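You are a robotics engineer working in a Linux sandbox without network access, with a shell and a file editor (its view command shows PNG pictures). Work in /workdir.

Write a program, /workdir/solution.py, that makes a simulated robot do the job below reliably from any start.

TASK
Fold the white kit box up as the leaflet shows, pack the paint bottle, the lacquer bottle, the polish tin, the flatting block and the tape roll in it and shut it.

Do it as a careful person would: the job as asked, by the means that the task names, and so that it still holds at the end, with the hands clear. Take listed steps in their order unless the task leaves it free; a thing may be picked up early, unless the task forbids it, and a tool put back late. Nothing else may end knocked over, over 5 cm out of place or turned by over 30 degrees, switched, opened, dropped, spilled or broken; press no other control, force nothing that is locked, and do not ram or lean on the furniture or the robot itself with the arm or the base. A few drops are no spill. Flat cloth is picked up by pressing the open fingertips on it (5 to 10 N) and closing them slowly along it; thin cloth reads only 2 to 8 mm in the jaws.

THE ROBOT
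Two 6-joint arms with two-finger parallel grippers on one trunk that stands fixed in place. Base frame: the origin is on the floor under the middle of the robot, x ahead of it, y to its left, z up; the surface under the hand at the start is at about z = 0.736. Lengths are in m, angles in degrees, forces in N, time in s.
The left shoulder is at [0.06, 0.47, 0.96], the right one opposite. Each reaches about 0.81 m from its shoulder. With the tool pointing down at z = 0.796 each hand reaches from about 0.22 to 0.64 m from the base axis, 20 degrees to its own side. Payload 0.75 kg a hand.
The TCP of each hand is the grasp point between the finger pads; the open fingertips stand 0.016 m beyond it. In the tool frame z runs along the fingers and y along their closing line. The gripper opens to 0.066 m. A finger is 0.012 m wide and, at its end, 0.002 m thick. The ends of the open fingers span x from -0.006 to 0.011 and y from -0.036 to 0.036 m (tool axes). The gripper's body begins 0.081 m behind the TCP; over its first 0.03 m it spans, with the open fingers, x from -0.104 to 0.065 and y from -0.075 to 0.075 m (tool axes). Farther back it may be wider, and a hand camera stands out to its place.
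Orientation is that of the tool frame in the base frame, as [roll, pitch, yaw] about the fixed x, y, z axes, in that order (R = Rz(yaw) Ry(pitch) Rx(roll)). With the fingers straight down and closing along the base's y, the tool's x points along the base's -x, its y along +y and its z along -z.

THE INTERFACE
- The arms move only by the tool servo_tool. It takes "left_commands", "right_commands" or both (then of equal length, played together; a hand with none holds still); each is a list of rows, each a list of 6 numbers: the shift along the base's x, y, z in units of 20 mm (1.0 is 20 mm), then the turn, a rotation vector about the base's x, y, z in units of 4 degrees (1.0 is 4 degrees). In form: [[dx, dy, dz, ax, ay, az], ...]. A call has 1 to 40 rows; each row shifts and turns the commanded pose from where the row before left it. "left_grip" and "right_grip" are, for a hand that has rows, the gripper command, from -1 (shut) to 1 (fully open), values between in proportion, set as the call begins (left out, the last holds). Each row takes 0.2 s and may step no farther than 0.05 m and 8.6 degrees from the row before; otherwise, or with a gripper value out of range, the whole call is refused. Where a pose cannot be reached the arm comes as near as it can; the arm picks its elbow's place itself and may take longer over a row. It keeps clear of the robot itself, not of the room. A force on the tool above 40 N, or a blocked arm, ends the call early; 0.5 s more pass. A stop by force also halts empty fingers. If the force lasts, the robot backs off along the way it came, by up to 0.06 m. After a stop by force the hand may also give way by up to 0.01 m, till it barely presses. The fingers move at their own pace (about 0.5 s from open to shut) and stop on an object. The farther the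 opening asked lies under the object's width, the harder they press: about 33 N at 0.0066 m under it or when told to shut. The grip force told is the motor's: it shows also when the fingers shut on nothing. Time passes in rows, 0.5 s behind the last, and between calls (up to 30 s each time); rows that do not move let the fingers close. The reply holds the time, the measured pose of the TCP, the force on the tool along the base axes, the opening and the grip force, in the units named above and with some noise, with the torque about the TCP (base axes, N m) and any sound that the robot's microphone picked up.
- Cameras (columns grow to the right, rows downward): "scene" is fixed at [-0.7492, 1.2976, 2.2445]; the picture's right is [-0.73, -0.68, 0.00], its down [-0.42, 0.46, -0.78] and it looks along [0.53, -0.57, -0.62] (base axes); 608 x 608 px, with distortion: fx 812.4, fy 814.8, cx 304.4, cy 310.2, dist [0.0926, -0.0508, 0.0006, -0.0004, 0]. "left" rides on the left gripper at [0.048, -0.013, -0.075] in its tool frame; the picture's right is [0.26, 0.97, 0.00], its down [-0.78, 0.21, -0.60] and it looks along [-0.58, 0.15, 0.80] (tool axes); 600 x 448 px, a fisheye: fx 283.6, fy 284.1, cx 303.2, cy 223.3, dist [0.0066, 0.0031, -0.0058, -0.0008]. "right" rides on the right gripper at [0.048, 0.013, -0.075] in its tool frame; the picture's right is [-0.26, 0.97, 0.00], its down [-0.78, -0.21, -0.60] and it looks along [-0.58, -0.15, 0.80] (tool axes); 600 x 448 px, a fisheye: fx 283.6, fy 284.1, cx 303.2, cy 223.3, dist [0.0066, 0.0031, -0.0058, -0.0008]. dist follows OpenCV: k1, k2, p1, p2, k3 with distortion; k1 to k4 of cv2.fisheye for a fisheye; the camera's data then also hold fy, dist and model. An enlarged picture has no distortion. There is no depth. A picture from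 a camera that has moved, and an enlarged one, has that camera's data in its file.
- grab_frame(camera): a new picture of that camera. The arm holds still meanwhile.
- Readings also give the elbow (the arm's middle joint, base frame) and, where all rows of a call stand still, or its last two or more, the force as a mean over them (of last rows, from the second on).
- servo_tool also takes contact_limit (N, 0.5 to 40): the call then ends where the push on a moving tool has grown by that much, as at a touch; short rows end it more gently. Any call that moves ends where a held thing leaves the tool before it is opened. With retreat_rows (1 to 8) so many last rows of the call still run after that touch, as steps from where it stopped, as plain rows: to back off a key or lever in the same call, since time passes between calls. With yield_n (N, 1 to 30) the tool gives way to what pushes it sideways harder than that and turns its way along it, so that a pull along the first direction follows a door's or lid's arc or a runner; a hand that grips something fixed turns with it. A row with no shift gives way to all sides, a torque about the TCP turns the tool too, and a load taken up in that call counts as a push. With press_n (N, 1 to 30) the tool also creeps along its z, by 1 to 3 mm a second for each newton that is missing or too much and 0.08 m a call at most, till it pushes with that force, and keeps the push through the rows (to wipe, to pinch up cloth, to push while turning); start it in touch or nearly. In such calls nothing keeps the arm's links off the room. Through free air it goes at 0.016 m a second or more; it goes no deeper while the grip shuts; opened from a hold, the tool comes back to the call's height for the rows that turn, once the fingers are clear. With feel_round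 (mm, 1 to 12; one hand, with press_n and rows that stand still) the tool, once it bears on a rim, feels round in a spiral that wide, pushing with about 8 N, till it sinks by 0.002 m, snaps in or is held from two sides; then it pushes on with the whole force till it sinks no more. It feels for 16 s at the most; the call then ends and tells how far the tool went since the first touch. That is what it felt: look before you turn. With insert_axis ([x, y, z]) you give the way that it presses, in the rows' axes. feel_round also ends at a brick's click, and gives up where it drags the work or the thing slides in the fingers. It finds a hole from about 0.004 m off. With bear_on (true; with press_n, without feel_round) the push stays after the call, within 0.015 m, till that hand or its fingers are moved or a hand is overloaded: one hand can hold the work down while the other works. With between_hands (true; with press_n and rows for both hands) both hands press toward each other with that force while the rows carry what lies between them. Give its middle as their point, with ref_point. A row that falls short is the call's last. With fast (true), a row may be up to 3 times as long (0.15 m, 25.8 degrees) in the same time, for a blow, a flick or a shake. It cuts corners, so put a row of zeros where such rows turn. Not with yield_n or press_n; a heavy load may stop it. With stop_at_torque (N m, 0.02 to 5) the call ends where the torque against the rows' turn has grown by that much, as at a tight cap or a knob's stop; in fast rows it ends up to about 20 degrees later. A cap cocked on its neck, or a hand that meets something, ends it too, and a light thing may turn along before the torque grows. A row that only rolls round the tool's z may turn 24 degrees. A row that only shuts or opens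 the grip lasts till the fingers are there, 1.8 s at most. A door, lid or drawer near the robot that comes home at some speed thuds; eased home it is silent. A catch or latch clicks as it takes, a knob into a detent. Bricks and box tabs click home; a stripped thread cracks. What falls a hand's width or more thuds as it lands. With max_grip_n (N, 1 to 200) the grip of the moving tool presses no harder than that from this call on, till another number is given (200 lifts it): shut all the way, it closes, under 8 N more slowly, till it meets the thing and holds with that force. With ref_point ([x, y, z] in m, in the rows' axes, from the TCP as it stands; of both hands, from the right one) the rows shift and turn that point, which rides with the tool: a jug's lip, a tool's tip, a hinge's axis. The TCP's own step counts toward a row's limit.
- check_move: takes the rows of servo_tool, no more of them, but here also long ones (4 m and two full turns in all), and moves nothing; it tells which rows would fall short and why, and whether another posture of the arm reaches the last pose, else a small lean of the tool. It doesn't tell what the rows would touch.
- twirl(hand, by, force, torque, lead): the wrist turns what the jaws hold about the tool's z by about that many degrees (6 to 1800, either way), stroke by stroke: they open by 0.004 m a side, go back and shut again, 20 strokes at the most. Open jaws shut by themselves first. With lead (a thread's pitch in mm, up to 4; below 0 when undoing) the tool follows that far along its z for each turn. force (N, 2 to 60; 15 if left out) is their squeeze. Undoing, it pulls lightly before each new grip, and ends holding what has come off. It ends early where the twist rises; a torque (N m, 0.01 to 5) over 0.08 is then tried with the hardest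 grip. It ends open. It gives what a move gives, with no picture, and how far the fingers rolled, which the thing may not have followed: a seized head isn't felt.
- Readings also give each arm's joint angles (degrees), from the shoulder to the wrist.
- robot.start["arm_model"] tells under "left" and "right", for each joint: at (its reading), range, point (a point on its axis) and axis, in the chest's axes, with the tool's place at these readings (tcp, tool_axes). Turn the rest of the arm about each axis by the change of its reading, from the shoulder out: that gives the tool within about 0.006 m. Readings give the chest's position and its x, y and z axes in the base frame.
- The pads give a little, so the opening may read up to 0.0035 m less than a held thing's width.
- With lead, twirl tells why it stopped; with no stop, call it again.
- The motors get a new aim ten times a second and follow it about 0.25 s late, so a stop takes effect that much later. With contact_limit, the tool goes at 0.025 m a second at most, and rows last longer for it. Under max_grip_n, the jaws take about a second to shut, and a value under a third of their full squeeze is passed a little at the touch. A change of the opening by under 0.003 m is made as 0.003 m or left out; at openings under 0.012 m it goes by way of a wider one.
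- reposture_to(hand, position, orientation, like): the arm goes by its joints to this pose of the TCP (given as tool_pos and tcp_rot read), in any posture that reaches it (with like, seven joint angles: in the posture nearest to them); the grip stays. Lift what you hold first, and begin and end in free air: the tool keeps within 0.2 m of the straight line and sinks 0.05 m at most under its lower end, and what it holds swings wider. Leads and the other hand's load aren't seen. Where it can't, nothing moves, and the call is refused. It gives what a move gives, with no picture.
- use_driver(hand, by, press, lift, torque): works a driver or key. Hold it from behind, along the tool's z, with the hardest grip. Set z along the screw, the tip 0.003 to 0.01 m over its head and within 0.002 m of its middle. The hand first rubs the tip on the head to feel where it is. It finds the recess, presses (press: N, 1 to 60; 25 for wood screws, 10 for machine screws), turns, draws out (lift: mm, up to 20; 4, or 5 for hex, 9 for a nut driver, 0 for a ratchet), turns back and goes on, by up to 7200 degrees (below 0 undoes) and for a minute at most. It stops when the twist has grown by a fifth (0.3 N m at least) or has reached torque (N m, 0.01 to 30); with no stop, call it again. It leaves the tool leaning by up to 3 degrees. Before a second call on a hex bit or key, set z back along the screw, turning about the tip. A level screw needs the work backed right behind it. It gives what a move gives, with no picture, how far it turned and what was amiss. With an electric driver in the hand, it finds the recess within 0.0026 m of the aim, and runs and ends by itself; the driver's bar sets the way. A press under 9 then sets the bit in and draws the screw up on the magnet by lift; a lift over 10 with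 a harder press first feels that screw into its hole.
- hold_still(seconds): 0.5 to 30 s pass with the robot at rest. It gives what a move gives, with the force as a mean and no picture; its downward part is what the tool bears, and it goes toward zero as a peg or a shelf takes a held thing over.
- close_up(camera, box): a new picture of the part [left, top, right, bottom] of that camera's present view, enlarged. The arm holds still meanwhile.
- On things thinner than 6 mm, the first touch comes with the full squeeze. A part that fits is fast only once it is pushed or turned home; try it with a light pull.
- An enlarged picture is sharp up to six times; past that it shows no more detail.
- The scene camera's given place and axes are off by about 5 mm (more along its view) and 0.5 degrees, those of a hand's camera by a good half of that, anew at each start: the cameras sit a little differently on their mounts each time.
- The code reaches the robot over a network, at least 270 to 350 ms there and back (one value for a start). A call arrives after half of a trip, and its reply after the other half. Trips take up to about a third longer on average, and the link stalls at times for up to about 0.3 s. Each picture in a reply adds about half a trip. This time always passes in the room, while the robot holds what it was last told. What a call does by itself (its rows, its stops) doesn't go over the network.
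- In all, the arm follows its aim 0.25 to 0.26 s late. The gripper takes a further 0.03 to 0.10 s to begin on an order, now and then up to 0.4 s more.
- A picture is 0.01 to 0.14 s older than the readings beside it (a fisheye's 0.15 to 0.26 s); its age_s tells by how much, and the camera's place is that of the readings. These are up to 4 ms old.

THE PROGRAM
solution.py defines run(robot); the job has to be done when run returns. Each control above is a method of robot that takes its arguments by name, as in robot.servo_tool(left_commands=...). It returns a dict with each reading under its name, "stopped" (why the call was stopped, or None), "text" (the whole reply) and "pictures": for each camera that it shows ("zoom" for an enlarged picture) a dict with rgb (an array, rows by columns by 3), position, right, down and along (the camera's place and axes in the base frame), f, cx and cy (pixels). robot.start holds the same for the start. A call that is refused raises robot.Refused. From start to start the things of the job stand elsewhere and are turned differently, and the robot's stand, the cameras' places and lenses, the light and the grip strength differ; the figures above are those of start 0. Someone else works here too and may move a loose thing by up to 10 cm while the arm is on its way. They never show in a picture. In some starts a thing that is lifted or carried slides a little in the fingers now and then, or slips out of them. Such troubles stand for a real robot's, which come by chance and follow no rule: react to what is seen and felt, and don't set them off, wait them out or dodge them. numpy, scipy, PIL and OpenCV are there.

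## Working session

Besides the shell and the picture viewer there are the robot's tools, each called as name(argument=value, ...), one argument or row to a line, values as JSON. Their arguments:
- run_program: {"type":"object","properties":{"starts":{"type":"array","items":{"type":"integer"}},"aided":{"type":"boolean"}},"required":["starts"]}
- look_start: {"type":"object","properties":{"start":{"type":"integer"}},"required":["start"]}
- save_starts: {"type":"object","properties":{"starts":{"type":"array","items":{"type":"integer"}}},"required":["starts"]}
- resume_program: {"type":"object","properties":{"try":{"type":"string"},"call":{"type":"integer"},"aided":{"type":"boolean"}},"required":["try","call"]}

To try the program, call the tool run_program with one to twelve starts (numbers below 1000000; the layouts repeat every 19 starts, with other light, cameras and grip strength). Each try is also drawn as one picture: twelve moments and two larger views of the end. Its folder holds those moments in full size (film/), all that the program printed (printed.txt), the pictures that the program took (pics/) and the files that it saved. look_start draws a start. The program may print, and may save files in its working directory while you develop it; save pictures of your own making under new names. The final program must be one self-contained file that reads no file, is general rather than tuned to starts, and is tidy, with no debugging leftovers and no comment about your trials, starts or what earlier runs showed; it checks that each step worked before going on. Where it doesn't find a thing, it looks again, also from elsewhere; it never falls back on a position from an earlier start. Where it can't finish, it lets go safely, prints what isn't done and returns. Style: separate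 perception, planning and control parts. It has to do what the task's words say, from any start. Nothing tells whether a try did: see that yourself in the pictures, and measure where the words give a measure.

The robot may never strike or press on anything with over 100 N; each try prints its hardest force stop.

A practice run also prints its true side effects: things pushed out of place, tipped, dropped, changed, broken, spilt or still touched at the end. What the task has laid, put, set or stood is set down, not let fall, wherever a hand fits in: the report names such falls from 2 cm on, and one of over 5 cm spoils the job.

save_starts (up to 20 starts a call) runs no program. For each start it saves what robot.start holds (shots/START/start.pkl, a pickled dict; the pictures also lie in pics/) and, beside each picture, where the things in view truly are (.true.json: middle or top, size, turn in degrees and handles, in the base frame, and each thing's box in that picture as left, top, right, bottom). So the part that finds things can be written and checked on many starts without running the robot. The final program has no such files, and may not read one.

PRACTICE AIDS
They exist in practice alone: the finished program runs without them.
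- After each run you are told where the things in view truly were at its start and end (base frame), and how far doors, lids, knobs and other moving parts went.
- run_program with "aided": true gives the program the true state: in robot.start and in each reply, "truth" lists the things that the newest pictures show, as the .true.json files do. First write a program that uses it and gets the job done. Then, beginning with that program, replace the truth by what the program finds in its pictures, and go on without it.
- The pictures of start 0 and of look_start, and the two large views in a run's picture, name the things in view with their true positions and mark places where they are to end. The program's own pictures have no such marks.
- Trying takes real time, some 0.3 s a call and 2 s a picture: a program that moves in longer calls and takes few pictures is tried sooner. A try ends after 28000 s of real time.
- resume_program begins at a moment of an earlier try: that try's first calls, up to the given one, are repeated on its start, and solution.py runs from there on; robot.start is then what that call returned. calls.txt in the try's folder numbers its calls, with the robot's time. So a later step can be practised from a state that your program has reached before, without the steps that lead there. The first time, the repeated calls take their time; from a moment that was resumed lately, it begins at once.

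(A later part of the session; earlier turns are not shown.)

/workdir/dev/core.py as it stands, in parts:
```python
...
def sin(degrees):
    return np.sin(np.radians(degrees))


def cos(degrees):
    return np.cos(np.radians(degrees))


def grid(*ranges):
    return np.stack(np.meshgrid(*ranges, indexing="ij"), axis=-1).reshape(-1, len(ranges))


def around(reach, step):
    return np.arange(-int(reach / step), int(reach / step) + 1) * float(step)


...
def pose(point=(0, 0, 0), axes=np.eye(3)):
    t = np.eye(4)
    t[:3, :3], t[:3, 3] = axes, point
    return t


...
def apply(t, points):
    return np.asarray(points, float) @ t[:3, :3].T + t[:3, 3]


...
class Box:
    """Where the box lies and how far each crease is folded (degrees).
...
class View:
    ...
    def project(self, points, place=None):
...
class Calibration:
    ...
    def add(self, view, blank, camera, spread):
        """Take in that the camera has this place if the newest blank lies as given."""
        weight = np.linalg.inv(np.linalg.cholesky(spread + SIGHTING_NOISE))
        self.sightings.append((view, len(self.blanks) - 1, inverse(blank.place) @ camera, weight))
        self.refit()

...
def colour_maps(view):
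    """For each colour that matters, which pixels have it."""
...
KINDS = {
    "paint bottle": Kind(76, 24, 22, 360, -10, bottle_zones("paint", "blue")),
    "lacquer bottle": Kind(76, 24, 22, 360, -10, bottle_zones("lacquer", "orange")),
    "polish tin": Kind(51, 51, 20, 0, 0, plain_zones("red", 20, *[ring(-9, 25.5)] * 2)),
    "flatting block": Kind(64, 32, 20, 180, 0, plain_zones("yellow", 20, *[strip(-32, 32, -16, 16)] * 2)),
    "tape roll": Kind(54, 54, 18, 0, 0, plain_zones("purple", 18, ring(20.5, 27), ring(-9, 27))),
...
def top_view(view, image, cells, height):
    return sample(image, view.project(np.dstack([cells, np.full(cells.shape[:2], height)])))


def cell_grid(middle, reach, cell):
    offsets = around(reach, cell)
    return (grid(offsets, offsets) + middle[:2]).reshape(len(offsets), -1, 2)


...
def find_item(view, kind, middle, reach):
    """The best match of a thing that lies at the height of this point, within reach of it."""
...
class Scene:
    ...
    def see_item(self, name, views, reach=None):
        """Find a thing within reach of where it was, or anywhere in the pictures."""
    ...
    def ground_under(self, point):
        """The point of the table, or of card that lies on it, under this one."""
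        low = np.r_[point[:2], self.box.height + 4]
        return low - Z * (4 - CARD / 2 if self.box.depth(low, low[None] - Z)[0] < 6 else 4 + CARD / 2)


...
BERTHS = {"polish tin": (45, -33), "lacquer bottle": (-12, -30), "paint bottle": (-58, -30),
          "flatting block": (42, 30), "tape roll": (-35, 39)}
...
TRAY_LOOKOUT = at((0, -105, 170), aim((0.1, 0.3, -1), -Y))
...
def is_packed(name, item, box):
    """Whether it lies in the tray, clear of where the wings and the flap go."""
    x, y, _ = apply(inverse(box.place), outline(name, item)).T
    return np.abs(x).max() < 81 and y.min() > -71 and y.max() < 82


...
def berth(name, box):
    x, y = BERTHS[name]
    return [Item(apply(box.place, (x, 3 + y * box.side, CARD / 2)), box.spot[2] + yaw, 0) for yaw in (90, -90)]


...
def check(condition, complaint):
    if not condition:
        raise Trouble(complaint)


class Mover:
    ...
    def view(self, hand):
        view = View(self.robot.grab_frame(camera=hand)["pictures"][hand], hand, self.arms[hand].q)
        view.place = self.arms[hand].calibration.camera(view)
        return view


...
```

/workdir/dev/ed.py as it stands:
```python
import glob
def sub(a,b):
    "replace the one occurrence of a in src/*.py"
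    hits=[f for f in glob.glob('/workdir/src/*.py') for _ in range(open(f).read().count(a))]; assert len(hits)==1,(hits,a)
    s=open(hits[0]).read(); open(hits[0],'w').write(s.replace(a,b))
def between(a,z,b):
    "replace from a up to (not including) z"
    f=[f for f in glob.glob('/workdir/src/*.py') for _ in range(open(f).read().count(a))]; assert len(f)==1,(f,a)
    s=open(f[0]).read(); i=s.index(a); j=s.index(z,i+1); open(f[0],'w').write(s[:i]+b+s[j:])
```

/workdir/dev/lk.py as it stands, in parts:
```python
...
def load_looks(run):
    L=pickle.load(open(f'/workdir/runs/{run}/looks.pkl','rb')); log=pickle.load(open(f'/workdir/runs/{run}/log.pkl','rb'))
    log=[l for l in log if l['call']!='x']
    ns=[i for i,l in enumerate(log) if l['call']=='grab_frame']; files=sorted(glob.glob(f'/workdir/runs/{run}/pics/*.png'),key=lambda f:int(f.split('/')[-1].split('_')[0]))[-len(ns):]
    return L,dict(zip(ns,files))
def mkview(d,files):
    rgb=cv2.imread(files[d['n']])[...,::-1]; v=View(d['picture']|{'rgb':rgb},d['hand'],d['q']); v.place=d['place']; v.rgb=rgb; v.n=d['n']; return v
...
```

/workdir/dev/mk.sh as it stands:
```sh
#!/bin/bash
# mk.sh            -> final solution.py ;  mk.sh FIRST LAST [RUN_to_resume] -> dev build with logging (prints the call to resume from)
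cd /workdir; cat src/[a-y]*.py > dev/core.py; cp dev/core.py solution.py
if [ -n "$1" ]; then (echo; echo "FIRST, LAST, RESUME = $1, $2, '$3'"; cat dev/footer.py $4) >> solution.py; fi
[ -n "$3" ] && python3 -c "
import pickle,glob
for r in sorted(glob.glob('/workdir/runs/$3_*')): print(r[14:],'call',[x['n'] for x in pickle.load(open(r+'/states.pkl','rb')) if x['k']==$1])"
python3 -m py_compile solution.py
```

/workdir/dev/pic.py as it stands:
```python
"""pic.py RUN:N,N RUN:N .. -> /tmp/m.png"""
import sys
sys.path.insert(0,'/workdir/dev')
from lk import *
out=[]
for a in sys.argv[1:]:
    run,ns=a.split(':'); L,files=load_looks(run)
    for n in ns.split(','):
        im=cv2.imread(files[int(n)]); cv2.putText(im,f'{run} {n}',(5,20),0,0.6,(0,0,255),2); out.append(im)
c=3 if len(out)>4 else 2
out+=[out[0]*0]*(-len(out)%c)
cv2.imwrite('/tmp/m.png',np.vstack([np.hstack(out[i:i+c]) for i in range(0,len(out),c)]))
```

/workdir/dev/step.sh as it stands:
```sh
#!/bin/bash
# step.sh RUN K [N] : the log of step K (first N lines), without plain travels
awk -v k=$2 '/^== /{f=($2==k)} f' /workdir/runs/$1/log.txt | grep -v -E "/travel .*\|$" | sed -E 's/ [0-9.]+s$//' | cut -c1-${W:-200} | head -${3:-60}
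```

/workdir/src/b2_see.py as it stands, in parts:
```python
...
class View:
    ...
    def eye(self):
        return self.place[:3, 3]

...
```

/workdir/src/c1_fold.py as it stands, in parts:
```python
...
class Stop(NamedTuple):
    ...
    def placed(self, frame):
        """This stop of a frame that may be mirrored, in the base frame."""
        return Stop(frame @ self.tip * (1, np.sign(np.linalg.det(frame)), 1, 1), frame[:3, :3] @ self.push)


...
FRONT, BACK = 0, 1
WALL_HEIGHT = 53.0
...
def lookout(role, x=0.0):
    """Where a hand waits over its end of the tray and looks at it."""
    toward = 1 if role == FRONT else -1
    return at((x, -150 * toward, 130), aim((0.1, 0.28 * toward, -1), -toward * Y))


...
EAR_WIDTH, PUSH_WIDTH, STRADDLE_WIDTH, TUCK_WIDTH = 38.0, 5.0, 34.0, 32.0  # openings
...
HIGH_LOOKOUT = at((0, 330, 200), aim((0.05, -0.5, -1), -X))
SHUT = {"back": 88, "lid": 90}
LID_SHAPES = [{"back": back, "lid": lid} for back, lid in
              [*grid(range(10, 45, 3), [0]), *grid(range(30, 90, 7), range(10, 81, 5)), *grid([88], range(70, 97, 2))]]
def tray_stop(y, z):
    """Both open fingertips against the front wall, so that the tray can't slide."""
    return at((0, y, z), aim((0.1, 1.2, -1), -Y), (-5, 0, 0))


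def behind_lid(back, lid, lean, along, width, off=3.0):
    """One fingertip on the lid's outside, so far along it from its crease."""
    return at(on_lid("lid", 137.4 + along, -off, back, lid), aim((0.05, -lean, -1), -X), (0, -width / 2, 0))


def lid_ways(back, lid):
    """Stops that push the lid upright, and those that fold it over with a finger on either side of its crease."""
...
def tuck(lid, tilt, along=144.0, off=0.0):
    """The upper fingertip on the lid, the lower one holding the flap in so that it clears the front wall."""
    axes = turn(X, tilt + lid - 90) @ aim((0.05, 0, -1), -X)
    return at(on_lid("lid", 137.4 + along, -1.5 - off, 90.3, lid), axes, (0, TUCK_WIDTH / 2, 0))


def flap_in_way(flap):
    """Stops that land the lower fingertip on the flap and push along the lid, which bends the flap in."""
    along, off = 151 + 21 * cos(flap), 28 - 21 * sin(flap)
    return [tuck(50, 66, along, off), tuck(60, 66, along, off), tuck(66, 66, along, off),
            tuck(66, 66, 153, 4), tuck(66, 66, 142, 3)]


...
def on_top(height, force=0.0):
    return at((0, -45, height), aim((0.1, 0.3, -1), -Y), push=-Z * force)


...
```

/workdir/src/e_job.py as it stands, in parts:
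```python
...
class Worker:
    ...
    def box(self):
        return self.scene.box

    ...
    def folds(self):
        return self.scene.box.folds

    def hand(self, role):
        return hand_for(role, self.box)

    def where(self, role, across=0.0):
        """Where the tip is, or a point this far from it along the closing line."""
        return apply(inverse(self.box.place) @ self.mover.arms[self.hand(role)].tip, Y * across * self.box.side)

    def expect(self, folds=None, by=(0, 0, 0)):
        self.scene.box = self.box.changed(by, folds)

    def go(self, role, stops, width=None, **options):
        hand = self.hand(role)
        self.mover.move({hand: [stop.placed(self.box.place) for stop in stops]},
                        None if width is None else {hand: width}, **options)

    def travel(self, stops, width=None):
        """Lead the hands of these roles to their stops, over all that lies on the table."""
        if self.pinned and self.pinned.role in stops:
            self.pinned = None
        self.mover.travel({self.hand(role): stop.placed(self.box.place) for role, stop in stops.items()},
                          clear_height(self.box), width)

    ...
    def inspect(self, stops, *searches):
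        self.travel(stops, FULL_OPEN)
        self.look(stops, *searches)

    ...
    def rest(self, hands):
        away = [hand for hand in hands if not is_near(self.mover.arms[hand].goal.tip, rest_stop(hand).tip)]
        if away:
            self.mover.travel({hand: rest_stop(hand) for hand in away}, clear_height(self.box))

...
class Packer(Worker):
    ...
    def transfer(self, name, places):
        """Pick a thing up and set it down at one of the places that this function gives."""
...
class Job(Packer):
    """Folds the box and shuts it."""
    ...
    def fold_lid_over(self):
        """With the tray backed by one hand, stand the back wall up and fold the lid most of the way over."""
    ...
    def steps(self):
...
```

View /tmp/m.png

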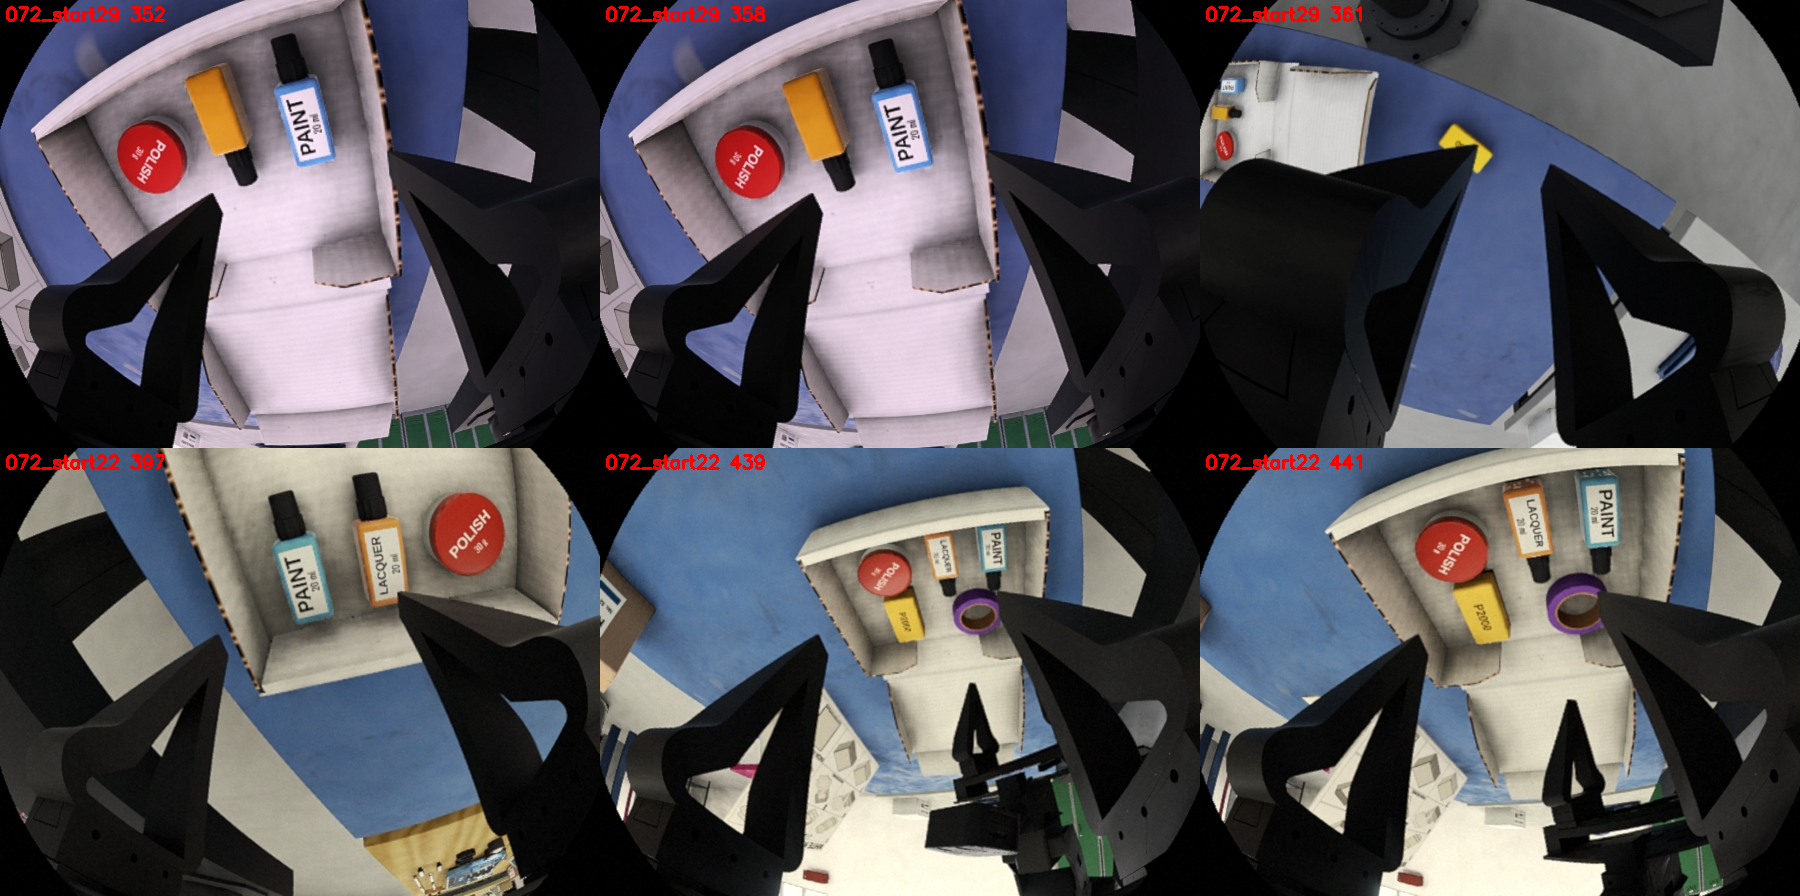

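```bash
cd /workdir && sed -n 1,50p src/b2_see.py; cat > dev/zs.py <<'EOF'
"""zs.py RUN NAME N.. : share of each zone at the best match"""
import sys
sys.path.insert(0,'/workdir/dev')
from lk import *
def shares(view,kind,item):
    maps=colour_maps(view); out=[]
    if view.eye[2]-item.point[2]<150: maps['ground']=np.maximum(maps['ground'],1-view.clear)
    cells=cell_grid(item.point,56,1); k=cell_grid(np.zeros(2),56,1); yaw=item.yaw
    for colour,weight,height,shape in kind.zones:
        top=top_view(view,maps[colour],cells,item.point[2]+height)
        mask=np.clip(shape(k@(cos(yaw),sin(yaw)),k@(-sin(yaw),cos(yaw)))+.5,0,1)
        out.append('%s%s %.2f'%('-'*(weight<0),colour,(top*mask).sum()/mask.sum()))
    return ', '.join(out)
if __name__=='__main__':
  for a in sys.argv[1:]:
    run,ns=a.split(':'); L,files=load_looks(run)
    for l in L:
        for d in l['views']:
            if l['kind']!='box' and d['n'] in map(int,ns.split(',')):
                v=mkview(d,files); it=find_item(v,KINDS[l['kind']],l['before'][0],30)
                print(run,d['n'],l['kind'],'%.2f'%it.score,shares(v,KINDS[l['kind']],it))
EOF
dev/mk.sh; python3 dev/zs.py 072_start29:352 072_start22:397,439,441 072_start31:430,432
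```

```text
# ============================================================== perception: pictures

def disc(radius):
    return cv2.getStructuringElement(cv2.MORPH_ELLIPSE, (2 * radius + 1,) * 2)


class View:
    """A picture of a hand's fisheye camera, with the arm's joint readings and the camera's place."""

    def __init__(self, picture, hand, q):
        self.hand, self.q = hand, q
        u, _, vt = np.linalg.svd(np.stack([picture[k] for k in ("right", "down", "along")], axis=1))
        self.place = pose(np.array(picture["position"]) * 1000, u @ vt)
        self.mount = inverse(forward(hand, q)) @ self.place
        self.focal = np.array([picture["f"], picture["fy"]])
        self.middle = np.array([picture["cx"], picture["cy"]])
        self.dist = picture["dist"]
        rgb = cv2.GaussianBlur(np.asarray(picture["rgb"], np.float32), (0, 0), 0.6)
        least = rgb.min(axis=2)
        self.light = rgb / np.median(rgb[least >= np.percentile(least, 97)], axis=0)  # 1 where it is white
        self.shade = self.light.min(axis=2)
        robot = cv2.morphologyEx(np.uint8(self.light.max(axis=2) < 0.3), cv2.MORPH_OPEN, disc(3))
        robot[[0, -1]], robot[:, [0, -1]] = 1, 1
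        self.clear = np.float32(1 - cv2.dilate(robot, disc(6)))

    @property
    def eye(self):
        return self.place[:3, 3]

    def project(self, points, place=None):
        p = apply(inverse(self.place if place is None else place), points)
        r = np.hypot(p[..., 0], p[..., 1]) + 1e-9
        angle, k = np.arctan2(r, p[..., 2]), self.dist
        a2 = np.minimum(angle * angle, 1.7)
        scale = angle / r * (1 + a2 * (k[0] + a2 * (k[1] + a2 * (k[2] + a2 * k[3]))))
        return p[..., :2] * scale[..., None] * self.focal + self.middle


def sample(image, pixels):
    return cv2.remap(image, np.asarray(pixels, np.float32), None, cv2.INTER_LINEAR)


# ============================================================== perception: the box

def edge_evidence(view, bright, dark):
    """For each row of point pairs, how strongly the picture shows steps from white to dark between them."""
    bright, dark = view.project(bright), view.project(dark)
    white = sample(view.shade, bright)
    step = np.clip((white - sample(view.shade, dark)) / (0.1 + 0.3 * white), 0, 1) * (white > 0.42)
    return ((step - 0.3) * sample(view.clear, bright) * sample(view.clear, dark)).sum(axis=1)
072_start29 352 paint bottle 0.30 paint 0.89, blue 0.93, blue 0.97, blue 0.94, black 1.00, -black 0.14, ground 0.63
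072_start22 397 paint bottle 0.52 paint 0.90, blue 0.89, blue 0.95, blue 0.95, black 1.00, -black 0.00, ground 0.76
072_start22 439 polish tin 0.33 red 0.56, -red 0.01, ground 0.71
072_start22 441 polish tin 0.35 red 0.81, -red 0.01, ground 0.57
072_start22 439 lacquer bottle 0.39 lacquer 1.00, orange 0.98, orange 0.98, orange 0.99, black 0.87, -black 0.11, ground 0.70
072_start22 441 lacquer bottle 0.40 lacquer 0.99, orange 0.96, orange 0.97, orange 0.95, black 0.93, -black 0.10, ground 0.69
072_start22 439 paint bottle 0.13 paint 0.90, blue 0.80, blue 0.94, blue 0.89, black 0.89, -black 0.24, ground 0.51
072_start22 441 paint bottle 0.17 paint 0.86, blue 0.77, blue 0.95, blue 0.99, black 0.94, -black 0.16, ground 0.51
072_start31 430 polish tin 0.41 red 0.83, -red 0.06, ground 0.67
072_start31 432 polish tin 0.36 red 0.84, -red 0.05, ground 0.59
072_start31 430 lacquer bottle 0.36 lacquer 1.00, orange 0.98, orange 0.96, orange 0.97, black 0.92, -black 0.19, ground 0.73
072_start31 432 lacquer bottle 0.31 lacquer 1.00, orange 0.97, orange 0.98, orange 0.99, black 0.93, -black 0.17, ground 0.64
072_start31 430 paint bottle 0.17 paint 0.94, blue 0.82, blue 0.96, blue 1.00, black 0.86, -black 0.25, ground 0.58
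072_start31 432 paint bottle 0.24 paint 0.90, blue 0.86, blue 0.98, blue 1.00, black 0.92, -black 0.14, ground 0.58
```

```bash
cd /workdir && cat > /tmp/e.py <<'EOF'
from ed import sub, between
between('''def find_item(view, kind, middle, reach):''','''    rough = match_item''','''def find_item(view, kind, middle, reach, box):
    """The best match of a thing that lies at the height of this point, within reach of it."""
    maps = colour_maps(view)
    tray = view.project(apply(box.place, grid(around(96, 24), around(84, 21), [0, 50])))
    cv2.fillConvexPoly(maps["ground"], cv2.convexHull(np.int32(tray)), 1)  # there, things lie close and in shade
    if view.eye[2] - middle[2] < 150:  # the fingers hide the ground beside it
        maps["ground"] = np.maximum(maps["ground"], 1 - view.clear)
''')
sub('self.ground_under(middle), reach or 400))','self.ground_under(middle), reach or 400, self.box))')
between('''    def pack(self, name):''','''class Job(Packer)''','''    def look_into_tray(self):
        self.rest([self.hand(BACK)])
        self.inspect({FRONT: TRAY_LOOKOUT})

    def pack(self, name):
        self.look_into_tray()
        self.transfer(name, lambda: berth(name, self.box))
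        check(is_packed(name, self.scene.items[name], self.box), f"the {name} lies askew")

    def check_packing(self):
        """Look at all things in the tray once more, and pack again what is out of place."""
        self.look_into_tray()
        views = [self.mover.view(self.hand(FRONT))]
        self.travel({FRONT: TRAY_LOOKOUT.placed(pose((0, 75, -30)))})
        views.append(self.mover.view(self.hand(FRONT)))
        for name in BERTHS:
            if not (self.scene.see_item(name, views, 60) and is_packed(name, self.scene.items[name], self.box)):
                self.pack(name)


''')
EOF
PYTHONPATH=dev python3 /tmp/e.py; dev/mk.sh; cat > /tmp/t.py <<'EOF'
import sys
sys.path.insert(0,'/workdir/dev')
from lk import *
for s in (21,22,24,29,30,31):
    run=f'072_start{s}'; L,files=load_looks(run); done=set(); T={}
    for l in L:
        if l['kind']!='box': T[l['kind']]=l
        if l['kind']!='box' and len(l['views'])==2 and not done:
            done.add(1); vs=[mkview(d,files) for d in l['views']]; box=Box(*l['box'])
            for n in KINDS:
                its=[find_item(v,KINDS[n],T[n]['after'][0],60,box) for v in vs]
                print(s,n,[('%.2f'%i.score,np.round(i.point[:2]-np.array(T[n]['truth']['centre'][:2])*1e3).tolist(),is_packed(n,i,box)) for i in its])
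EOF
python3 /tmp/t.py | sed 's/np.//g'
```

```text
21 paint bottle [('0.14', [2.0, 6.0], True_), ('0.60', [2.0, 3.0], True_)]
21 lacquer bottle [('0.62', [-1.0, 4.0], True_), ('0.68', [-1.0, 4.0], True_)]
21 polish tin [('0.66', [1.0, 4.0], True_), ('0.56', [1.0, 4.0], True_)]
21 flatting block [('0.88', [1.0, 1.0], True_), ('0.90', [1.0, 2.0], True_)]
21 tape roll [('0.75', [0.0, 1.0], True_), ('0.65', [0.0, 2.0], True_)]
22 paint bottle [('0.36', [-8.0, -2.0], True_), ('0.47', [-8.0, -1.0], True_)]
22 lacquer bottle [('0.67', [-9.0, -1.0], True_), ('0.70', [-9.0, -1.0], True_)]
22 polish tin [('0.55', [-7.0, -3.0], True_), ('0.81', [-7.0, -2.0], True_)]
22 flatting block [('0.91', [-9.0, -4.0], True_), ('0.92', [-9.0, -4.0], True_)]
22 tape roll [('0.77', [-7.0, -4.0], True_), ('0.65', [-7.0, -3.0], True_)]
24 paint bottle [('0.43', [7.0, 0.0], True_), ('0.53', [8.0, 1.0], True_)]
24 lacquer bottle [('0.72', [4.0, 0.0], True_), ('0.71', [5.0, 0.0], True_)]
24 polish tin [('0.80', [6.0, -1.0], True_), ('0.78', [6.0, -0.0], True_)]
24 flatting block [('0.89', [6.0, -3.0], True_), ('0.92', [6.0, -2.0], True_)]
24 tape roll [('0.78', [8.0, -1.0], True_), ('0.67', [8.0, -0.0], True_)]
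30 paint bottle [('0.51', [-1.0, 1.0], True_), ('0.73', [-1.0, 1.0], True_)]
30 lacquer bottle [('0.91', [-1.0, 1.0], True_), ('0.91', [-1.0, 1.0], True_)]
30 polish tin [('0.64', [-1.0, 2.0], True_), ('0.57', [-1.0, 2.0], True_)]
30 flatting block [('0.88', [-2.0, 0.0], True_), ('0.90', [-2.0, 1.0], True_)]
30 tape roll [('0.82', [-1.0, 0.0], True_), ('0.66', [-1.0, 1.0], True_)]
31 paint bottle [('0.39', [2.0, -0.0], True_), ('0.55', [3.0, 1.0], True_)]
31 lacquer bottle [('0.58', [1.0, 0.0], True_), ('0.62', [1.0, 0.0], True_)]
31 polish tin [('0.75', [2.0, -0.0], True_), ('0.80', [2.0, -0.0], True_)]
31 flatting block [('0.89', [1.0, -3.0], True_), ('0.88', [1.0, -2.0], True_)]
31 tape roll [('0.65', [4.0, -0.0], True_), ('0.64', [4.0, -0.0], True_)]
```

```bash
cd /workdir && W=230 dev/step.sh 072_start22 21 16; W=230 dev/step.sh 072_start30 21 18
```

```text
== 21 shut the lid call 468 t=1111
LOOK [471, 472] ok fit [85] [401. -43.5 -2. ] d[-7. -1.5 -1. ] back=28(22) lid=-12(-2)
474 shut/fold_lid_over r[0 -93 31] e[0 -1 -3] F[-8 -6 6] w60 |
476 shut/fold_lid_over l[0 114 79] e[0 0 -4] F[-7 7 3] w4 | back=70 lid=7 polish=[451 -75 754 40 0]
477 shut/fold_lid_over l[1 95 65] e[1 1 -5] F[-9 9 5] w34 | back=90 box=[408 -44 -2 0] lacquer=[395 -70 755 88 0] flatting=[450 -12 754 88 0] tape=[371 2 753 83 0]
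478 shut/fold_lid_over l[6 70 53] e[6 4 -3] F[-8 14 6] w34 | lid=66 be+=92 fe-=91 box=[409 -46 -2 0] paint=[349 -71 755 88 0] lacquer=[396 -72 755 88 0] polish=[452 -78 754 40 0] flatting=[451 -14 754 88 0]
479 shut/fold_lid_over r[2 -148 148] e[1 0 1] F[0 1 -8] w32 | be-=92 box=[408 -48 -2 0] paint=[348 -74 755 88 0] lacquer=[395 -74 755 88 0] polish=[451 -80 754 40 0] flatting=[450 -16 754 88 0] tape=[371 -2 753 83 0]
480 shut/tuck_flap_in l[4 75 53] e[4 2 -3] F[-7 9 6] w34 r[2 -47 153] e[2 -1 -3] F[-11 -9 0] w32 |
481 shut/tuck_flap_in l[4 77 51] e[4 4 -5] F[-8 12 6] w35 r[4 -60 98] e[4 -6 -4] F[-8 -12 6] w32 | back=87 lid=79 flap=64 be+=90 be-=90
482 shut/tuck_flap_in l[2 72 51] e[2 1 -5] F[-6 6 3] w34 r[1 -73 60] e[1 0 0] F[-10 -9 3] w32 | back=90 lid=86 flap=42 be+=92 be-=92 paint=[346 -75 755 88 0] lacquer=[393 -75 755 88 0] polish=[449 -81 754 40 0] flatting=[448 -17 7
485 inspect/travel r[2 -73 78] e[1 0 -2] F[-1 -1 -7] w32 | back=86 lid=82 flap=45
486 inspect/travel l[0 149 130] e[0 -1 0] F[-7 6 -3] w66 r[-2 -149 132] e[-2 1 2] F[10 8 -3] w66 | back=48 lid=48
LOOK [487, 488] ok fit [70] [399.6 -49.7 -2.7] d[-7.4 -0.7 -0.7] back=50(48) lid=47(48)
PRINT shut the lid: the flap isn't in
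489 withdraw l[-5 164 189] e[1 0 2] F[-1 0 -7] w66 |
490 withdraw r[-3 -158 191] e[1 2 2] F[-1 1 -8] w66 | be-=89
== 21 shut the lid call 524 t=1246
LOOK [527, 528] ok fit [66 66 66] [420.6 -37.7 -0.1] d[-1.4 2.3 -0.1] back=30(21) lid=-15(-2)
530 shut/fold_lid_over r[0 -92 34] e[0 0 0] F[-7 -5 6] w60 |
532 shut/fold_lid_over l[0 115 78] e[0 1 -5] F[-6 7 5] w5 | back=71 lid=6
533 shut/fold_lid_over l[0 97 63] e[0 3 -7] F[-7 9 5] w34 | back=90
534 shut/fold_lid_over l[5 72 52] e[5 6 -4] F[-8 16 8] w34 | lid=67 be+=91 box=[423 -43 0 0] paint=[365 -68 751 -90 0] lacquer=[409 -63 751 -90 0] polish=[467 -70 750 -103 0] flatting=[463 -8 750 -90 0] tape=[387 0 749 -76 0]
535 shut/fold_lid_over r[4 -149 148] e[4 0 2] F[1 2 -8] w32 | lid=64 be-=91 box=[421 -47 0 0] paint=[363 -74 751 -90 0] lacquer=[407 -68 751 -90 0] polish=[465 -75 750 -102 0] flatting=[460 -12 750 -89 0] tape=[384 -5 749 -76 0]
536 shut/tuck_flap_in l[3 75 53] e[3 1 -3] F[-6 9 6] w34 r[1 -45 156] e[1 0 -1] F[-10 -9 0] w32 |
537 shut/tuck_flap_in l[2 75 51] e[2 1 -5] F[-7 10 6] w34 r[5 -59 101] e[5 -5 0] F[-10 -11 5] w33 | lid=70 flap=96 be+=90 be-=90
538 shut/tuck_flap_in l[1 75 50] e[1 1 -5] F[-6 8 4] w34 r[0 -71 61] e[0 2 1] F[-9 -8 3] w32 | back=87 lid=87 flap=91 box=[421 -49 0 0] lacquer=[407 -70 751 -90 0] polish=[464 -77 750 -102 0] flatting=[460 -14 750 -89 0] tape=[384
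539 tuck_flap_in/travel l[1 74 75] e[0 0 -5] F[-1 -1 -7] w34 r[1 -71 61] e[1 1 1] F[-8 -8 3] w32 | paint=[362 -76 751 -90 0]
LOOK [543, 544] ok fit [81] [419.9 -48.5 0.3] d[-1.1 1.5 0.3] back=87(87) lid=88(88?)
546 shut r[0 -45 53] e[0 0 -1] F[0 -1 5] w0 | lid=93 flap=87
LOOK [549, 550] ok fit [87] [419.7 -48.5 0.2] d[-1.3 1.5 0.2] back=87(88) lid=94(93?)
551 rest/travel l[-67 377 170] e[1 -1 2] F[9 -4 -2] w66 r[-69 -280 171] e[2 1 3] F[10 5 -2] w66 | s-=89
```

```bash
cd /workdir && python3 dev/sum.py 072 | grep "^072" | cut -c1-200; sed -n 1,45p src/b1_box.py; grep -n -A4 "def is_near\|def aim" src/a_base.py
```

```text
072_start19 t= 983 pries {'11': 4, '12': 4, '4': 6} | s+=78 s-=82 fe+=89 fe-=89 be+=89 be-=90 | w+=? w-=? flap=? back=? | back=? lid=? flap=51 | pinch 5 press 4
072_start20 t= 903 pries {'11': 3, '12': 12, '3': 3} | s+=79 s-=80 fe+=88 fe-=90 be+=90 be-=89 | w+=? w-=? flap=? back=? | back=? lid=? flap=? | pinch 3 press 4
072_start21 t= 1227 pries {'12': 4, '3': 2, '4': 2} | s+=79 s-=80 fe+=90 fe-=90 be+=89 be-=88 | w+=97 w-=96 flap=53 back=20 | back=87 lid=92 flap=87 | pinch 5 press 4
072_start22 t= 1384 pries {'12': 4, '4': 2} | s+=78 s-=81 fe+=89 fe-=89 be+=90 be-=90 | w+=98 w-=96 flap=52 back=21 | back=49 lid=50 flap=67 | pinch 5 press 2
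072_start23 t= 1363 pries {'11': 2, '12': 5} | s+=78 s-=80 fe+=91 fe-=90 be+=89 be-=89 | w+=96 w-=97 flap=51 back=21 | back=21 lid=-3 flap=51 | pinch 3 press 10
072_start24 t= 1303 pries {} | s+=78 s-=78 fe+=88 fe-=90 be+=88 be-=88 | w+=96 w-=96 flap=52 back=21 | back=50 lid=54 flap=57 | pinch 3 press 4
072_start26 t= 829 pries {'11': 2, '12': 4, '3': 2, '4': 2} | s+=78 s-=82 fe+=90 fe-=89 be+=88 be-=89 | w+=? w-=? flap=? back=? | back=0 lid=? flap=54 | pinch 5 press 4
072_start27 t= 783 pries {'3': 7} | s+=79 s-=81 fe+=89 fe-=91 be+=87 be-=88 | w+=? w-=? flap=? back=? | back=? lid=? flap=? | pinch 18 press 0
072_start28 t= 801 pries {'11': 12, '3': 2} | s+=78 s-=82 fe+=89 fe-=89 be+=88 be-=90 | w+=? w-=? flap=? back=? | back=0 lid=? flap=? | pinch 3 press 4
072_start29 t= 1529 pries {'11': 2, '3': 2} | s+=78 s-=79 fe+=90 fe-=89 be+=90 be-=89 | w+=96 w-=98 flap=52 back=20 | back=20 lid=? flap=52 | pinch 3 press 4
072_start30 t= 1316 pries {'12': 4, '4': 2} | s+=78 s-=80 fe+=89 fe-=90 be+=89 be-=89 | w+=94 w-=95 flap=53 back=21 | back=87 lid=93 flap=87 | pinch 3 press 4
072_start31 t= 1176 pries {'11': 2, '4': 2} | s+=78 s-=81 fe+=90 fe-=90 be+=88 be-=88 | w+=98 w-=98 flap=51 back=21 | back=89 lid=91 flap=89 | pinch 5 press 4


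# ============================================================== box model
# Box frame: x across the base, y from the front wall toward the lid, z up from the card's middle plane.
# A panel is given as it lies in the flat blank; "+" and "-" name the panels at positive and negative x.

CARD = 3.0


def mirrored(half):
    return half + [(-x, y) for x, y in reversed(half)]


def make_panels():
    """name: (parent, a point on the crease, the crease's axis, outline)."""
    panels = {
        "base": (None, None, None, mirrored([(96.5, -86.5), (96.5, 86.5)])),
        "front": ("base", (0, -86.5), -X, mirrored([(98, -137.7), (98, -86.5)])),
        "rim": ("front", (0, -137.7), -X, mirrored([(93.7, -144.5), (94, -137.7)])),
        "inner": ("rim", (0, -144.5), -X, mirrored([(36, -194.5), (37.5, -197.5), (69.5, -197.5), (71, -194.5),
                                                    (90.5, -194.5), (93.7, -144.5)])),
        "back": ("base", (0, 86.5), X, mirrored([(96.5, 86.5), (96.5, 137.4)])),
        "lid": ("back", (0, 137.4), X, mirrored([(92, 137.4), (92, 300.4)])),
        "flap": ("lid", (0, 300.4), X, mirrored([(86.7, 300.4), (75.5, 342)])),
    }
    for s, sign in ((1, "+"), (-1, "-")):
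        outlines = {
            "side": ("base", (96.5, 0), -s * Y, [(96.5, -83.5), (147.3, -83.5), (147.3, 83.5), (96.5, 83.5)]),
            "front ear": ("side" + sign, (0, -83), -X,
                          [(99.8, -144.3), (135.5, -144.3), (145.3, -124.5), (145.3, -83), (99.8, -83)]),
            "back ear": ("side" + sign, (0, 83), X,
                         [(99.8, 83), (145.5, 83), (145.5, 121), (135.5, 140.3), (99.8, 140.3)]),
            "wing": ("lid", (92, 0), -s * Y, [(92, 143.3), (100, 144), (108, 149), (117, 159), (126, 173),
                                              (134.5, 190), (134.5, 277), (92, 293)]),
        }
        for name, (parent, point, axis, outline) in outlines.items():
            panels[name + sign] = (parent, (s * point[0], point[1]), axis, [(s * x, y) for x, y in outline][::s])
    return {n: (parent, None if p is None else np.r_[p, 0.0], axis, np.array(outline, float))
            for n, (parent, p, axis, outline) in panels.items()}


PANELS = make_panels()
SLOTS = [np.array([(36, -83.3), (36, -79), (71, -79), (71, -83.3)]) - (shift, 0) for shift in (0, 107)]
PATTERN_CORNER, PATTERN_CELL = np.array([-150.0, -200.0]), 0.25

88:def is_near(a, b, length=15.0, degrees=25.0):
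89-    shift, spin = gap(a, b)
90-    return np.linalg.norm(shift) < length and np.linalg.norm(spin) < np.radians(degrees)
91-
92-
--
164:def aim(along, under):
165-    """Tool axes with the fingers along one direction and the camera's side toward another."""
166-    z = unit(along)
167-    x = unit(under - z * np.dot(under, z))
168-    return np.stack([x, np.cross(z, x), z], axis=1)
```

```bash
cd /workdir && cat > /tmp/e.py <<'EOF'
from ed import sub, between
sub("10 * Y, (68, 77), (145, 150), 14)","10 * Y, (68, 77), (156, 160), 20)")
sub("-35 * Y, (68, 77), (145, 150), 14)","-35 * Y, (68, 77), (148, 152), 20)")
between('''def lid_ways(back, lid):''','''def tuck(lid''','''def lid_ways(back, lid):
    """Stops that push the lid upright, and those that fold it over with a finger on either side of its crease."""
    if lid < 25:
        pushes = (back, 0, 1.3, 148), (36, 0, 1.5, 135), (55, 15, 1.2, 120), (60, 30, 1.2, 70), (62, 30, 1.2, 40)
    else:  # a lid that is creased already is pushed at its root, or its wings would meet the ears
        pushes = (back, 0, 1.5, 8), (65, 0, 1.5, 6), (80, 0, 1.5, 3)
    way = [behind_lid(max(back, b), max(lid, l), lean, along, PUSH_WIDTH) for b, l, lean, along in pushes]
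    first = behind_lid(back, lid, *pushes[0][2:], PUSH_WIDTH, 16)
    straddle = [behind_lid(b, l, lean, along, STRADDLE_WIDTH)
                for b, l, lean, along in ((80, 35, 1.2, 35), (90, 45, 1.2, 37), (90, 62, 1, 37)) if l >= min(lid, 45)]
    return [first.placed(pose(Y * 60)), first] + way[1:], straddle


''')
between('''    along, off = 151 + 21''','''def on_top''','''    along, off = 151 + 24 * cos(flap), 28 - 24 * sin(flap)
    return [tuck(lid, 66, along, off) for lid in (44, 56, 66)] + [tuck(66, 66, 153, 4), tuck(66, 66, 142, 3)]


LID_DOWN_WAY = [tuck(68, 66, 141), tuck(73, 66, 141), tuck(78, 62, 141), tuck(81, 40), tuck(85, 20)]


''')
between('''        self.go(FRONT, [tray_stop(-135, 40), tray_stop(-145, 150)], TUCK_WIDTH, free=True)''','''    def steps(self):''','''        self.expect({"lid": 58})
        self.go(FRONT, [tray_stop(-135, 40), tray_stop(-145, 150)], free=True)

    def tuck_flap_in(self):
        """Push the flap in and lead the lid down; the tray ends against the finger behind its back wall."""
        way = flap_in_way(self.folds["flap"])
        self.travel({FRONT: way[0]}, TUCK_WIDTH)
        for stops in (way[1:], LID_DOWN_WAY):
            self.expect(by=np.r_[self.box.place[:2, 1] * (self.where(BACK, STRADDLE_WIDTH / 2)[1] - 88), 0])
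            self.go(FRONT, stops, speed=50)
        self.expect(SHUT)

    def lid_angle(self, lookouts):
        self.inspect(lookouts, LID_SHAPES)
        return self.folds["back"] + self.folds["lid"]

    def shut(self):
        front, both = {FRONT: lookout(FRONT)}, {role: lookout(role) for role in (FRONT, BACK)}
        if self.lid_angle(front | {BACK: HIGH_LOOKOUT}) < 168:
            self.fold_lid_over()
            for _ in range(3):
                self.tuck_flap_in()
                if self.lid_angle(front) > 168:
                    break
            check(self.lid_angle(both) > 168, "the flap isn't in")
        self.travel({FRONT: on_top(75)}, 0)
        self.go(FRONT, [on_top(WALL_HEIGHT + 1)], speed=30, rest=3)
        check(self.lid_angle(both) > 175, "the lid doesn't stay down")

''')
EOF
PYTHONPATH=dev python3 /tmp/e.py; dev/mk.sh; python3 dev/dry.py 6,8 20 21 2>&1 | tail -20; dev/mk.sh 21 21 072; dev/mk.sh 3 9 072 | grep -E "19|26|27"; dev/mk.sh 21 21 072 >/dev/null
```

```text
START 6
TROUBLE the inner wall doesn't fold down
  !! shut:1750/fold_lid_over:1730 {'l rail/lid': 3}
START 8
TROUBLE the inner wall doesn't fold down
  !! shut:1750/fold_lid_over:1730 {'r rail/lid': 3}
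072_start19 call []
072_start20 call []
072_start21 call [477]
072_start22 call [468]
072_start23 call []
072_start24 call [420]
072_start26 call []
072_start27 call []
072_start28 call []
072_start29 call []
072_start30 call [524]
072_start31 call [480]
072_start19 call [74]
072_start26 call [73]
072_start27 call [90]
```

resume_program(
  try="072_start22",
  call=468,
  aided=true,
)

```text
start 22: the program ran to its end; ended at 1181 s after 28 calls; force stops 1, the hardest at 40 N; side effects: none; picture: runs/075_start22/film.png
truly, at the start (base frame, m): white kit box middle [0.446, 0.1, 0.743], turned -4.0 degrees; paint bottle middle [0.381, -0.228, 0.752], turned 158.0 degrees; white kit box inside top [0.446, 0.102, 0.744], turned -4.0 degrees; lacquer bottle middle [0.485, -0.271, 0.752], turned 11.0 degrees; polish tin middle [0.605, -0.165, 0.751], turned -48.0 degrees; flatting block middle [0.305, 0.55, 0.751], turned -27.0 degrees; tape roll middle [0.417, 0.528, 0.75], turned -5.0 degrees; white kit box left front ear middle [0.317, -0.005, 0.743], turned to -0.0 degrees (shut 90.0, open 0.0); white kit box left back ear middle [0.331, 0.219, 0.743], turned to 0.0 degrees (shut 90.0, open 0.0); white kit box left lid wing middle [0.348, 0.329, 0.743], turned to 0.0 degrees (shut 90.0, open 0.0); white kit box inner wall middle [0.435, -0.069, 0.743], turned to -0.0 degrees (shut 90.0, open 0.0); white kit box wall top middle [0.437, -0.041, 0.743], turned to -0.0 degrees (shut 90.0, open 0.0); white kit box back wall middle [0.453, 0.212, 0.743], turned to -0.0 degrees (shut 90.0, open 0.0); white kit box front wall middle [0.439, -0.012, 0.743], turned to -0.0 degrees (shut 90.0, open 0.0); white kit box left side middle [0.324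, 0.108, 0.743], turned to 0.0 degrees (shut 90.0, open 0.0); white kit box lid middle [0.459, 0.319, 0.743], turned to 0.0 degrees (shut 90.0, open 0.0)
truly, at the end (base frame, m): white kit box wall top middle [0.407, -0.136, 0.795], turned to 78.6 degrees (shut 90.0, open 0.0); white kit box back wall middle [0.411, 0.035, 0.768], turned to 87.6 degrees (shut 90.0, open 0.0); white kit box front wall middle [0.406, -0.139, 0.768], turned to 89.6 degrees (shut 90.0, open 0.0); white kit box inner wall middle [0.407, -0.132, 0.77], turned to 100.4 degrees (shut 90.0, open 0.0); white kit box lid flap middle [0.407, -0.128, 0.77], turned to 86.6 degrees (shut 90.0, open 0.0); white kit box lid middle [0.409, -0.045, 0.793], turned to 93.2 degrees (shut 90.0, open 0.0); white kit box left side middle [0.312, -0.05, 0.768], turned to 89.3 degrees (shut 90.0, open 0.0); white kit box right side middle [0.506, -0.055, 0.768], turned to 89.3 degrees (shut 90.0, open 0.0); leaflet middle [0.746, 0.305, 0.874], turned -98.0 degrees
truly, parts that move: white kit box left front ear turns from 90 (shut) to 0 (open) degrees: -0 at the start, -13.5 to 148.2 on the way, 89.6 at the end; white kit box left back ear turns from 90 (shut) to 0 (open) degrees: 0 at the start, -0.2 to 150.1 on the way, 89.6 at the end; white kit box left lid wing turns from 90 (shut) to 0 (open) degrees: 0 at the start, 0 to 161 on the way, 95.5 at the end; white kit box inner wall turns from 90 (shut) to 0 (open) degrees: -0 at the start, -0 to 124.4 on the way, 100.4 at the end; white kit box wall top turns from 90 (shut) to 0 (open) degrees: -0 at the start, -0 to 82.1 on the way, 78.6 at the end; white kit box back wall turns from 90 (shut) to 0 (open) degrees: -0 at the start, -0.6 to 90.6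 on the way, 87.6 at the end; white kit box front wall turns from 90 (shut) to 0 (open) degrees: -0 at the start, -0 to 91.7 on the way, 89.6 at the end; white kit box left side turns from 90 (shut) to 0 (open) degrees: 0 at the start, 0 to 141.1 on the way, 89.3 at the end
```

```bash
cd /workdir; cat > dev/step.sh <<'EOF'
#!/bin/bash
# step.sh RUN K [N] : the log of step K (first N lines), without plain travels; I=1 keeps the things' places
awk -v k=$2 '/^== /{f=($2==k)} f' /workdir/runs/$1/log.txt | ( [ -n "$I" ] && cat || sed -E 's/ (paint|lacquer|polish|flatting|tape)=\[[^]]*\]//g' ) | grep -v -E "/travel .*\|$" | sed -E 's/ [0-9.]+s$//' | cut -c1-${W:-200} | head -${3:-60}
EOF
dev/step.sh 075_start22 21; dev/mk.sh 3 9 072 >/dev/null
```

```text
== 21 shut the lid call 468 t=1112
469 inspect/travel r[-58 -38 133] e[0 1 -1] F[0 -2 -7] w66 | front=90 rim=79 inner=100 flap=52 fe+=90 s-=89 fe-=90 be-=90 w-=96 box=[408 -42 -1 0]
470 inspect/travel l[-2 329 194] e[-2 -1 -6] F[-11 2 -1] w66 r[-1 -149 126] e[-1 1 -4] F[1 2 4] w66 | back=22 lid=-2 w+=98
LOOK [3, 4] ok fit [87] [400.9 -43.2 -1.9] d[-7.1 -1.2 -0.9] back=28(22) lid=-11(-2)
473 fold_lid_over/travel r[-2 -127 43] e[-3 1 -3] F[-8 -3 5] w60 | s+=89
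474 shut/fold_lid_over r[0 -93 31] e[-1 -1 -3] F[-7 -6 7] w60 |
476 shut/fold_lid_over l[-1 114 79] e[-1 0 -4] F[-8 7 5] w4 | back=71 lid=7 be+=90
477 shut/fold_lid_over l[0 95 65] e[0 1 -5] F[-7 10 5] w34 | back=90 box=[409 -44 -2 0]
478 shut/fold_lid_over l[5 72 55] e[5 4 -4] F[-8 15 8] w34 | lid=58 be+=92 be-=92 box=[410 -46 -2 0]
479 shut/fold_lid_over r[1 -149 147] e[0 -1 1] F[-1 0 -8] w60 | lid=56 box=[409 -49 -2 0]
482 shut/tuck_flap_in l[2 75 54] e[2 1 -5] F[-7 8 5] w34 r[3 -60 99] e[3 -6 -2] F[-8 -10 5] w32 | lid=68 flap=98 be+=90 be-=90
483 shut/tuck_flap_in l[2 76 54] e[2 0 -5] F[-6 7 5] w34 r[2 -72 59] e[2 0 -2] F[-9 -8 3] w32 | lid=86 flap=93
LOOK [18] ok fit [100] [401.2 -51.1 -2. ] d[-7.8 -1.1 -1. ] back=93(90) lid=83(86)
487 inspect/travel l[2 74 82] e[1 -1 -2] F[-2 1 -6] w34 | back=87 lid=89 flap=90 box=[409 -52 -2 0]
LOOK [21, 22] ok fit [95] [401.8 -54. -1.9] d[-7.2 -2. 0.1] back=90(87) lid=86(89?)
492 shut r[-1 -46 53] e[-1 -1 -1] F[2 3 6] w0 | lid=93 flap=87
LOOK [27, 28] ok fit [94] [401.6 -54.6 -2. ] d[-7.4 -2.6 0. ] back=90(88) lid=92(93?)
```

resume_program(
  try="072_start27",
  call=90,
  aided=true,
)

```text
start 27: the program ran to its end; ended at 245 s after 41 calls; force stops 0; side effects: kit box is still touched; picture: runs/076_start27/film.png
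truly, at the start (base frame, m): white kit box middle [0.488, -0.014, 0.732], turned 179.0 degrees; paint bottle middle [0.297, -0.326, 0.741], turned 13.0 degrees; white kit box inside top [0.488, -0.016, 0.733], turned 179.0 degrees; lacquer bottle middle [0.553, -0.424, 0.741], turned 93.0 degrees; polish tin middle [0.366, -0.42, 0.74], turned 127.0 degrees; flatting block middle [0.403, 0.297, 0.74], turned -30.0 degrees; tape roll middle [0.574, 0.3, 0.739], turned -81.0 degrees; white kit box right front ear middle [0.368, 0.101, 0.732], turned to -0.0 degrees (shut 90.0, open 0.0); white kit box right side middle [0.366, -0.011, 0.732], turned to 0.0 degrees (shut 90.0, open 0.0); white kit box right lid wing middle [0.372, -0.234, 0.732], turned to 0.0 degrees (shut 90.0, open 0.0); white kit box front wall middle [0.49, 0.098, 0.732], turned to -0.0 degrees (shut 90.0, open 0.0); white kit box wall top middle [0.491, 0.127, 0.732], turned to -0.0 degrees (shut 90.0, open 0.0); white kit box inner wall middle [0.492, 0.156, 0.732], turned to -0.0 degrees (shut 90.0, open 0.0); white kit box right back ear middle [0.364, -0.123, 0.732], turned to 0.0 degrees (shut 90.0, open 0.0); white kit box lid middle [0.484, -0.233, 0.732], turned to 0.0 degrees (shut 90.0, open 0.0); white kit box back wall middle [0.486, -0.126, 0.732], turned to -0.0 degrees (shut 90.0, open 0.0)
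truly, at the end (base frame, m): white kit box middle [0.405, 0.056, 0.732], turned -178.0 degrees; paint bottle middle [0.297, -0.326, 0.741], turned 13.0 degrees; white kit box inside top [0.405, 0.054, 0.733], turned -178.0 degrees; lacquer bottle middle [0.553, -0.424, 0.741], turned 93.0 degrees; polish tin middle [0.366, -0.42, 0.74], turned 127.0 degrees; flatting block middle [0.395, 0.371, 0.74], turned -30.0 degrees; tape roll middle [0.574, 0.3, 0.739], turned -81.0 degrees; white kit box right side middle [0.283, 0.052, 0.732], turned to 0.0 degrees (shut 90.0, open 0.0); white kit box back wall middle [0.409, -0.056, 0.732], turned to 0.0 degrees (shut 90.0, open 0.0); white kit box front wall middle [0.402, 0.168, 0.732], turned to 0.0 degrees (shut 90.0, open 0.0); white kit box right back ear middle [0.287, -0.059, 0.732], turned to 0.0 degrees (shut 90.0, open 0.0); white kit box right front ear middle [0.28, 0.165, 0.732], turned to 0.0 degrees (shut 90.0, open 0.0); white kit box wall top middle [0.401, 0.197, 0.732], turned to 0.1 degrees (shut 90.0, open 0.0); white kit box inner wall middle [0.4, 0.225, 0.732], turned to -0.0 degrees (shut 90.0, open 0.0); white kit box left front ear middle [0.524, 0.172, 0.733], turned to 0.0 degrees (shut 90.0, open 0.0); white kit box left side middle [0.527, 0.059, 0.733], turned to 2.2 degrees (shut 90.0, open 0.0)
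truly, parts that move: white kit box right front ear turns from 90 (shut) to 0 (open) degrees: -0 at the start, -0 to -0 on the way, 0 at the end; white kit box right side turns from 90 (shut) to 0 (open) degrees: 0 at the start, 0 to 0 on the way, 0 at the end; white kit box right lid wing turns from 90 (shut) to 0 (open) degrees: 0 at the start, 0 to 0 on the way, 0 at the end; white kit box front wall turns from 90 (shut) to 0 (open) degrees: -0 at the start, -0 to -0 on the way, 0 at the end; white kit box wall top turns from 90 (shut) to 0 (open) degrees: -0 at the start, -0 to 0.1 on the way, 0.1 at the end; white kit box inner wall turns from 90 (shut) to 0 (open) degrees: -0 at the start, -0 to -0 on the way, -0 at the end; white kit box right back ear turns from 90 (shut) to 0 (open) degrees: 0 at the start, 0 to 0 on the way, 0 at the end; white kit box lid turns from 90 (shut) to 0 (open) degrees: 0 at the start, 0 to 0 on the way, 0 at the end
fold side+ the finger slips off the edge
FAILED 3 fold side+
```

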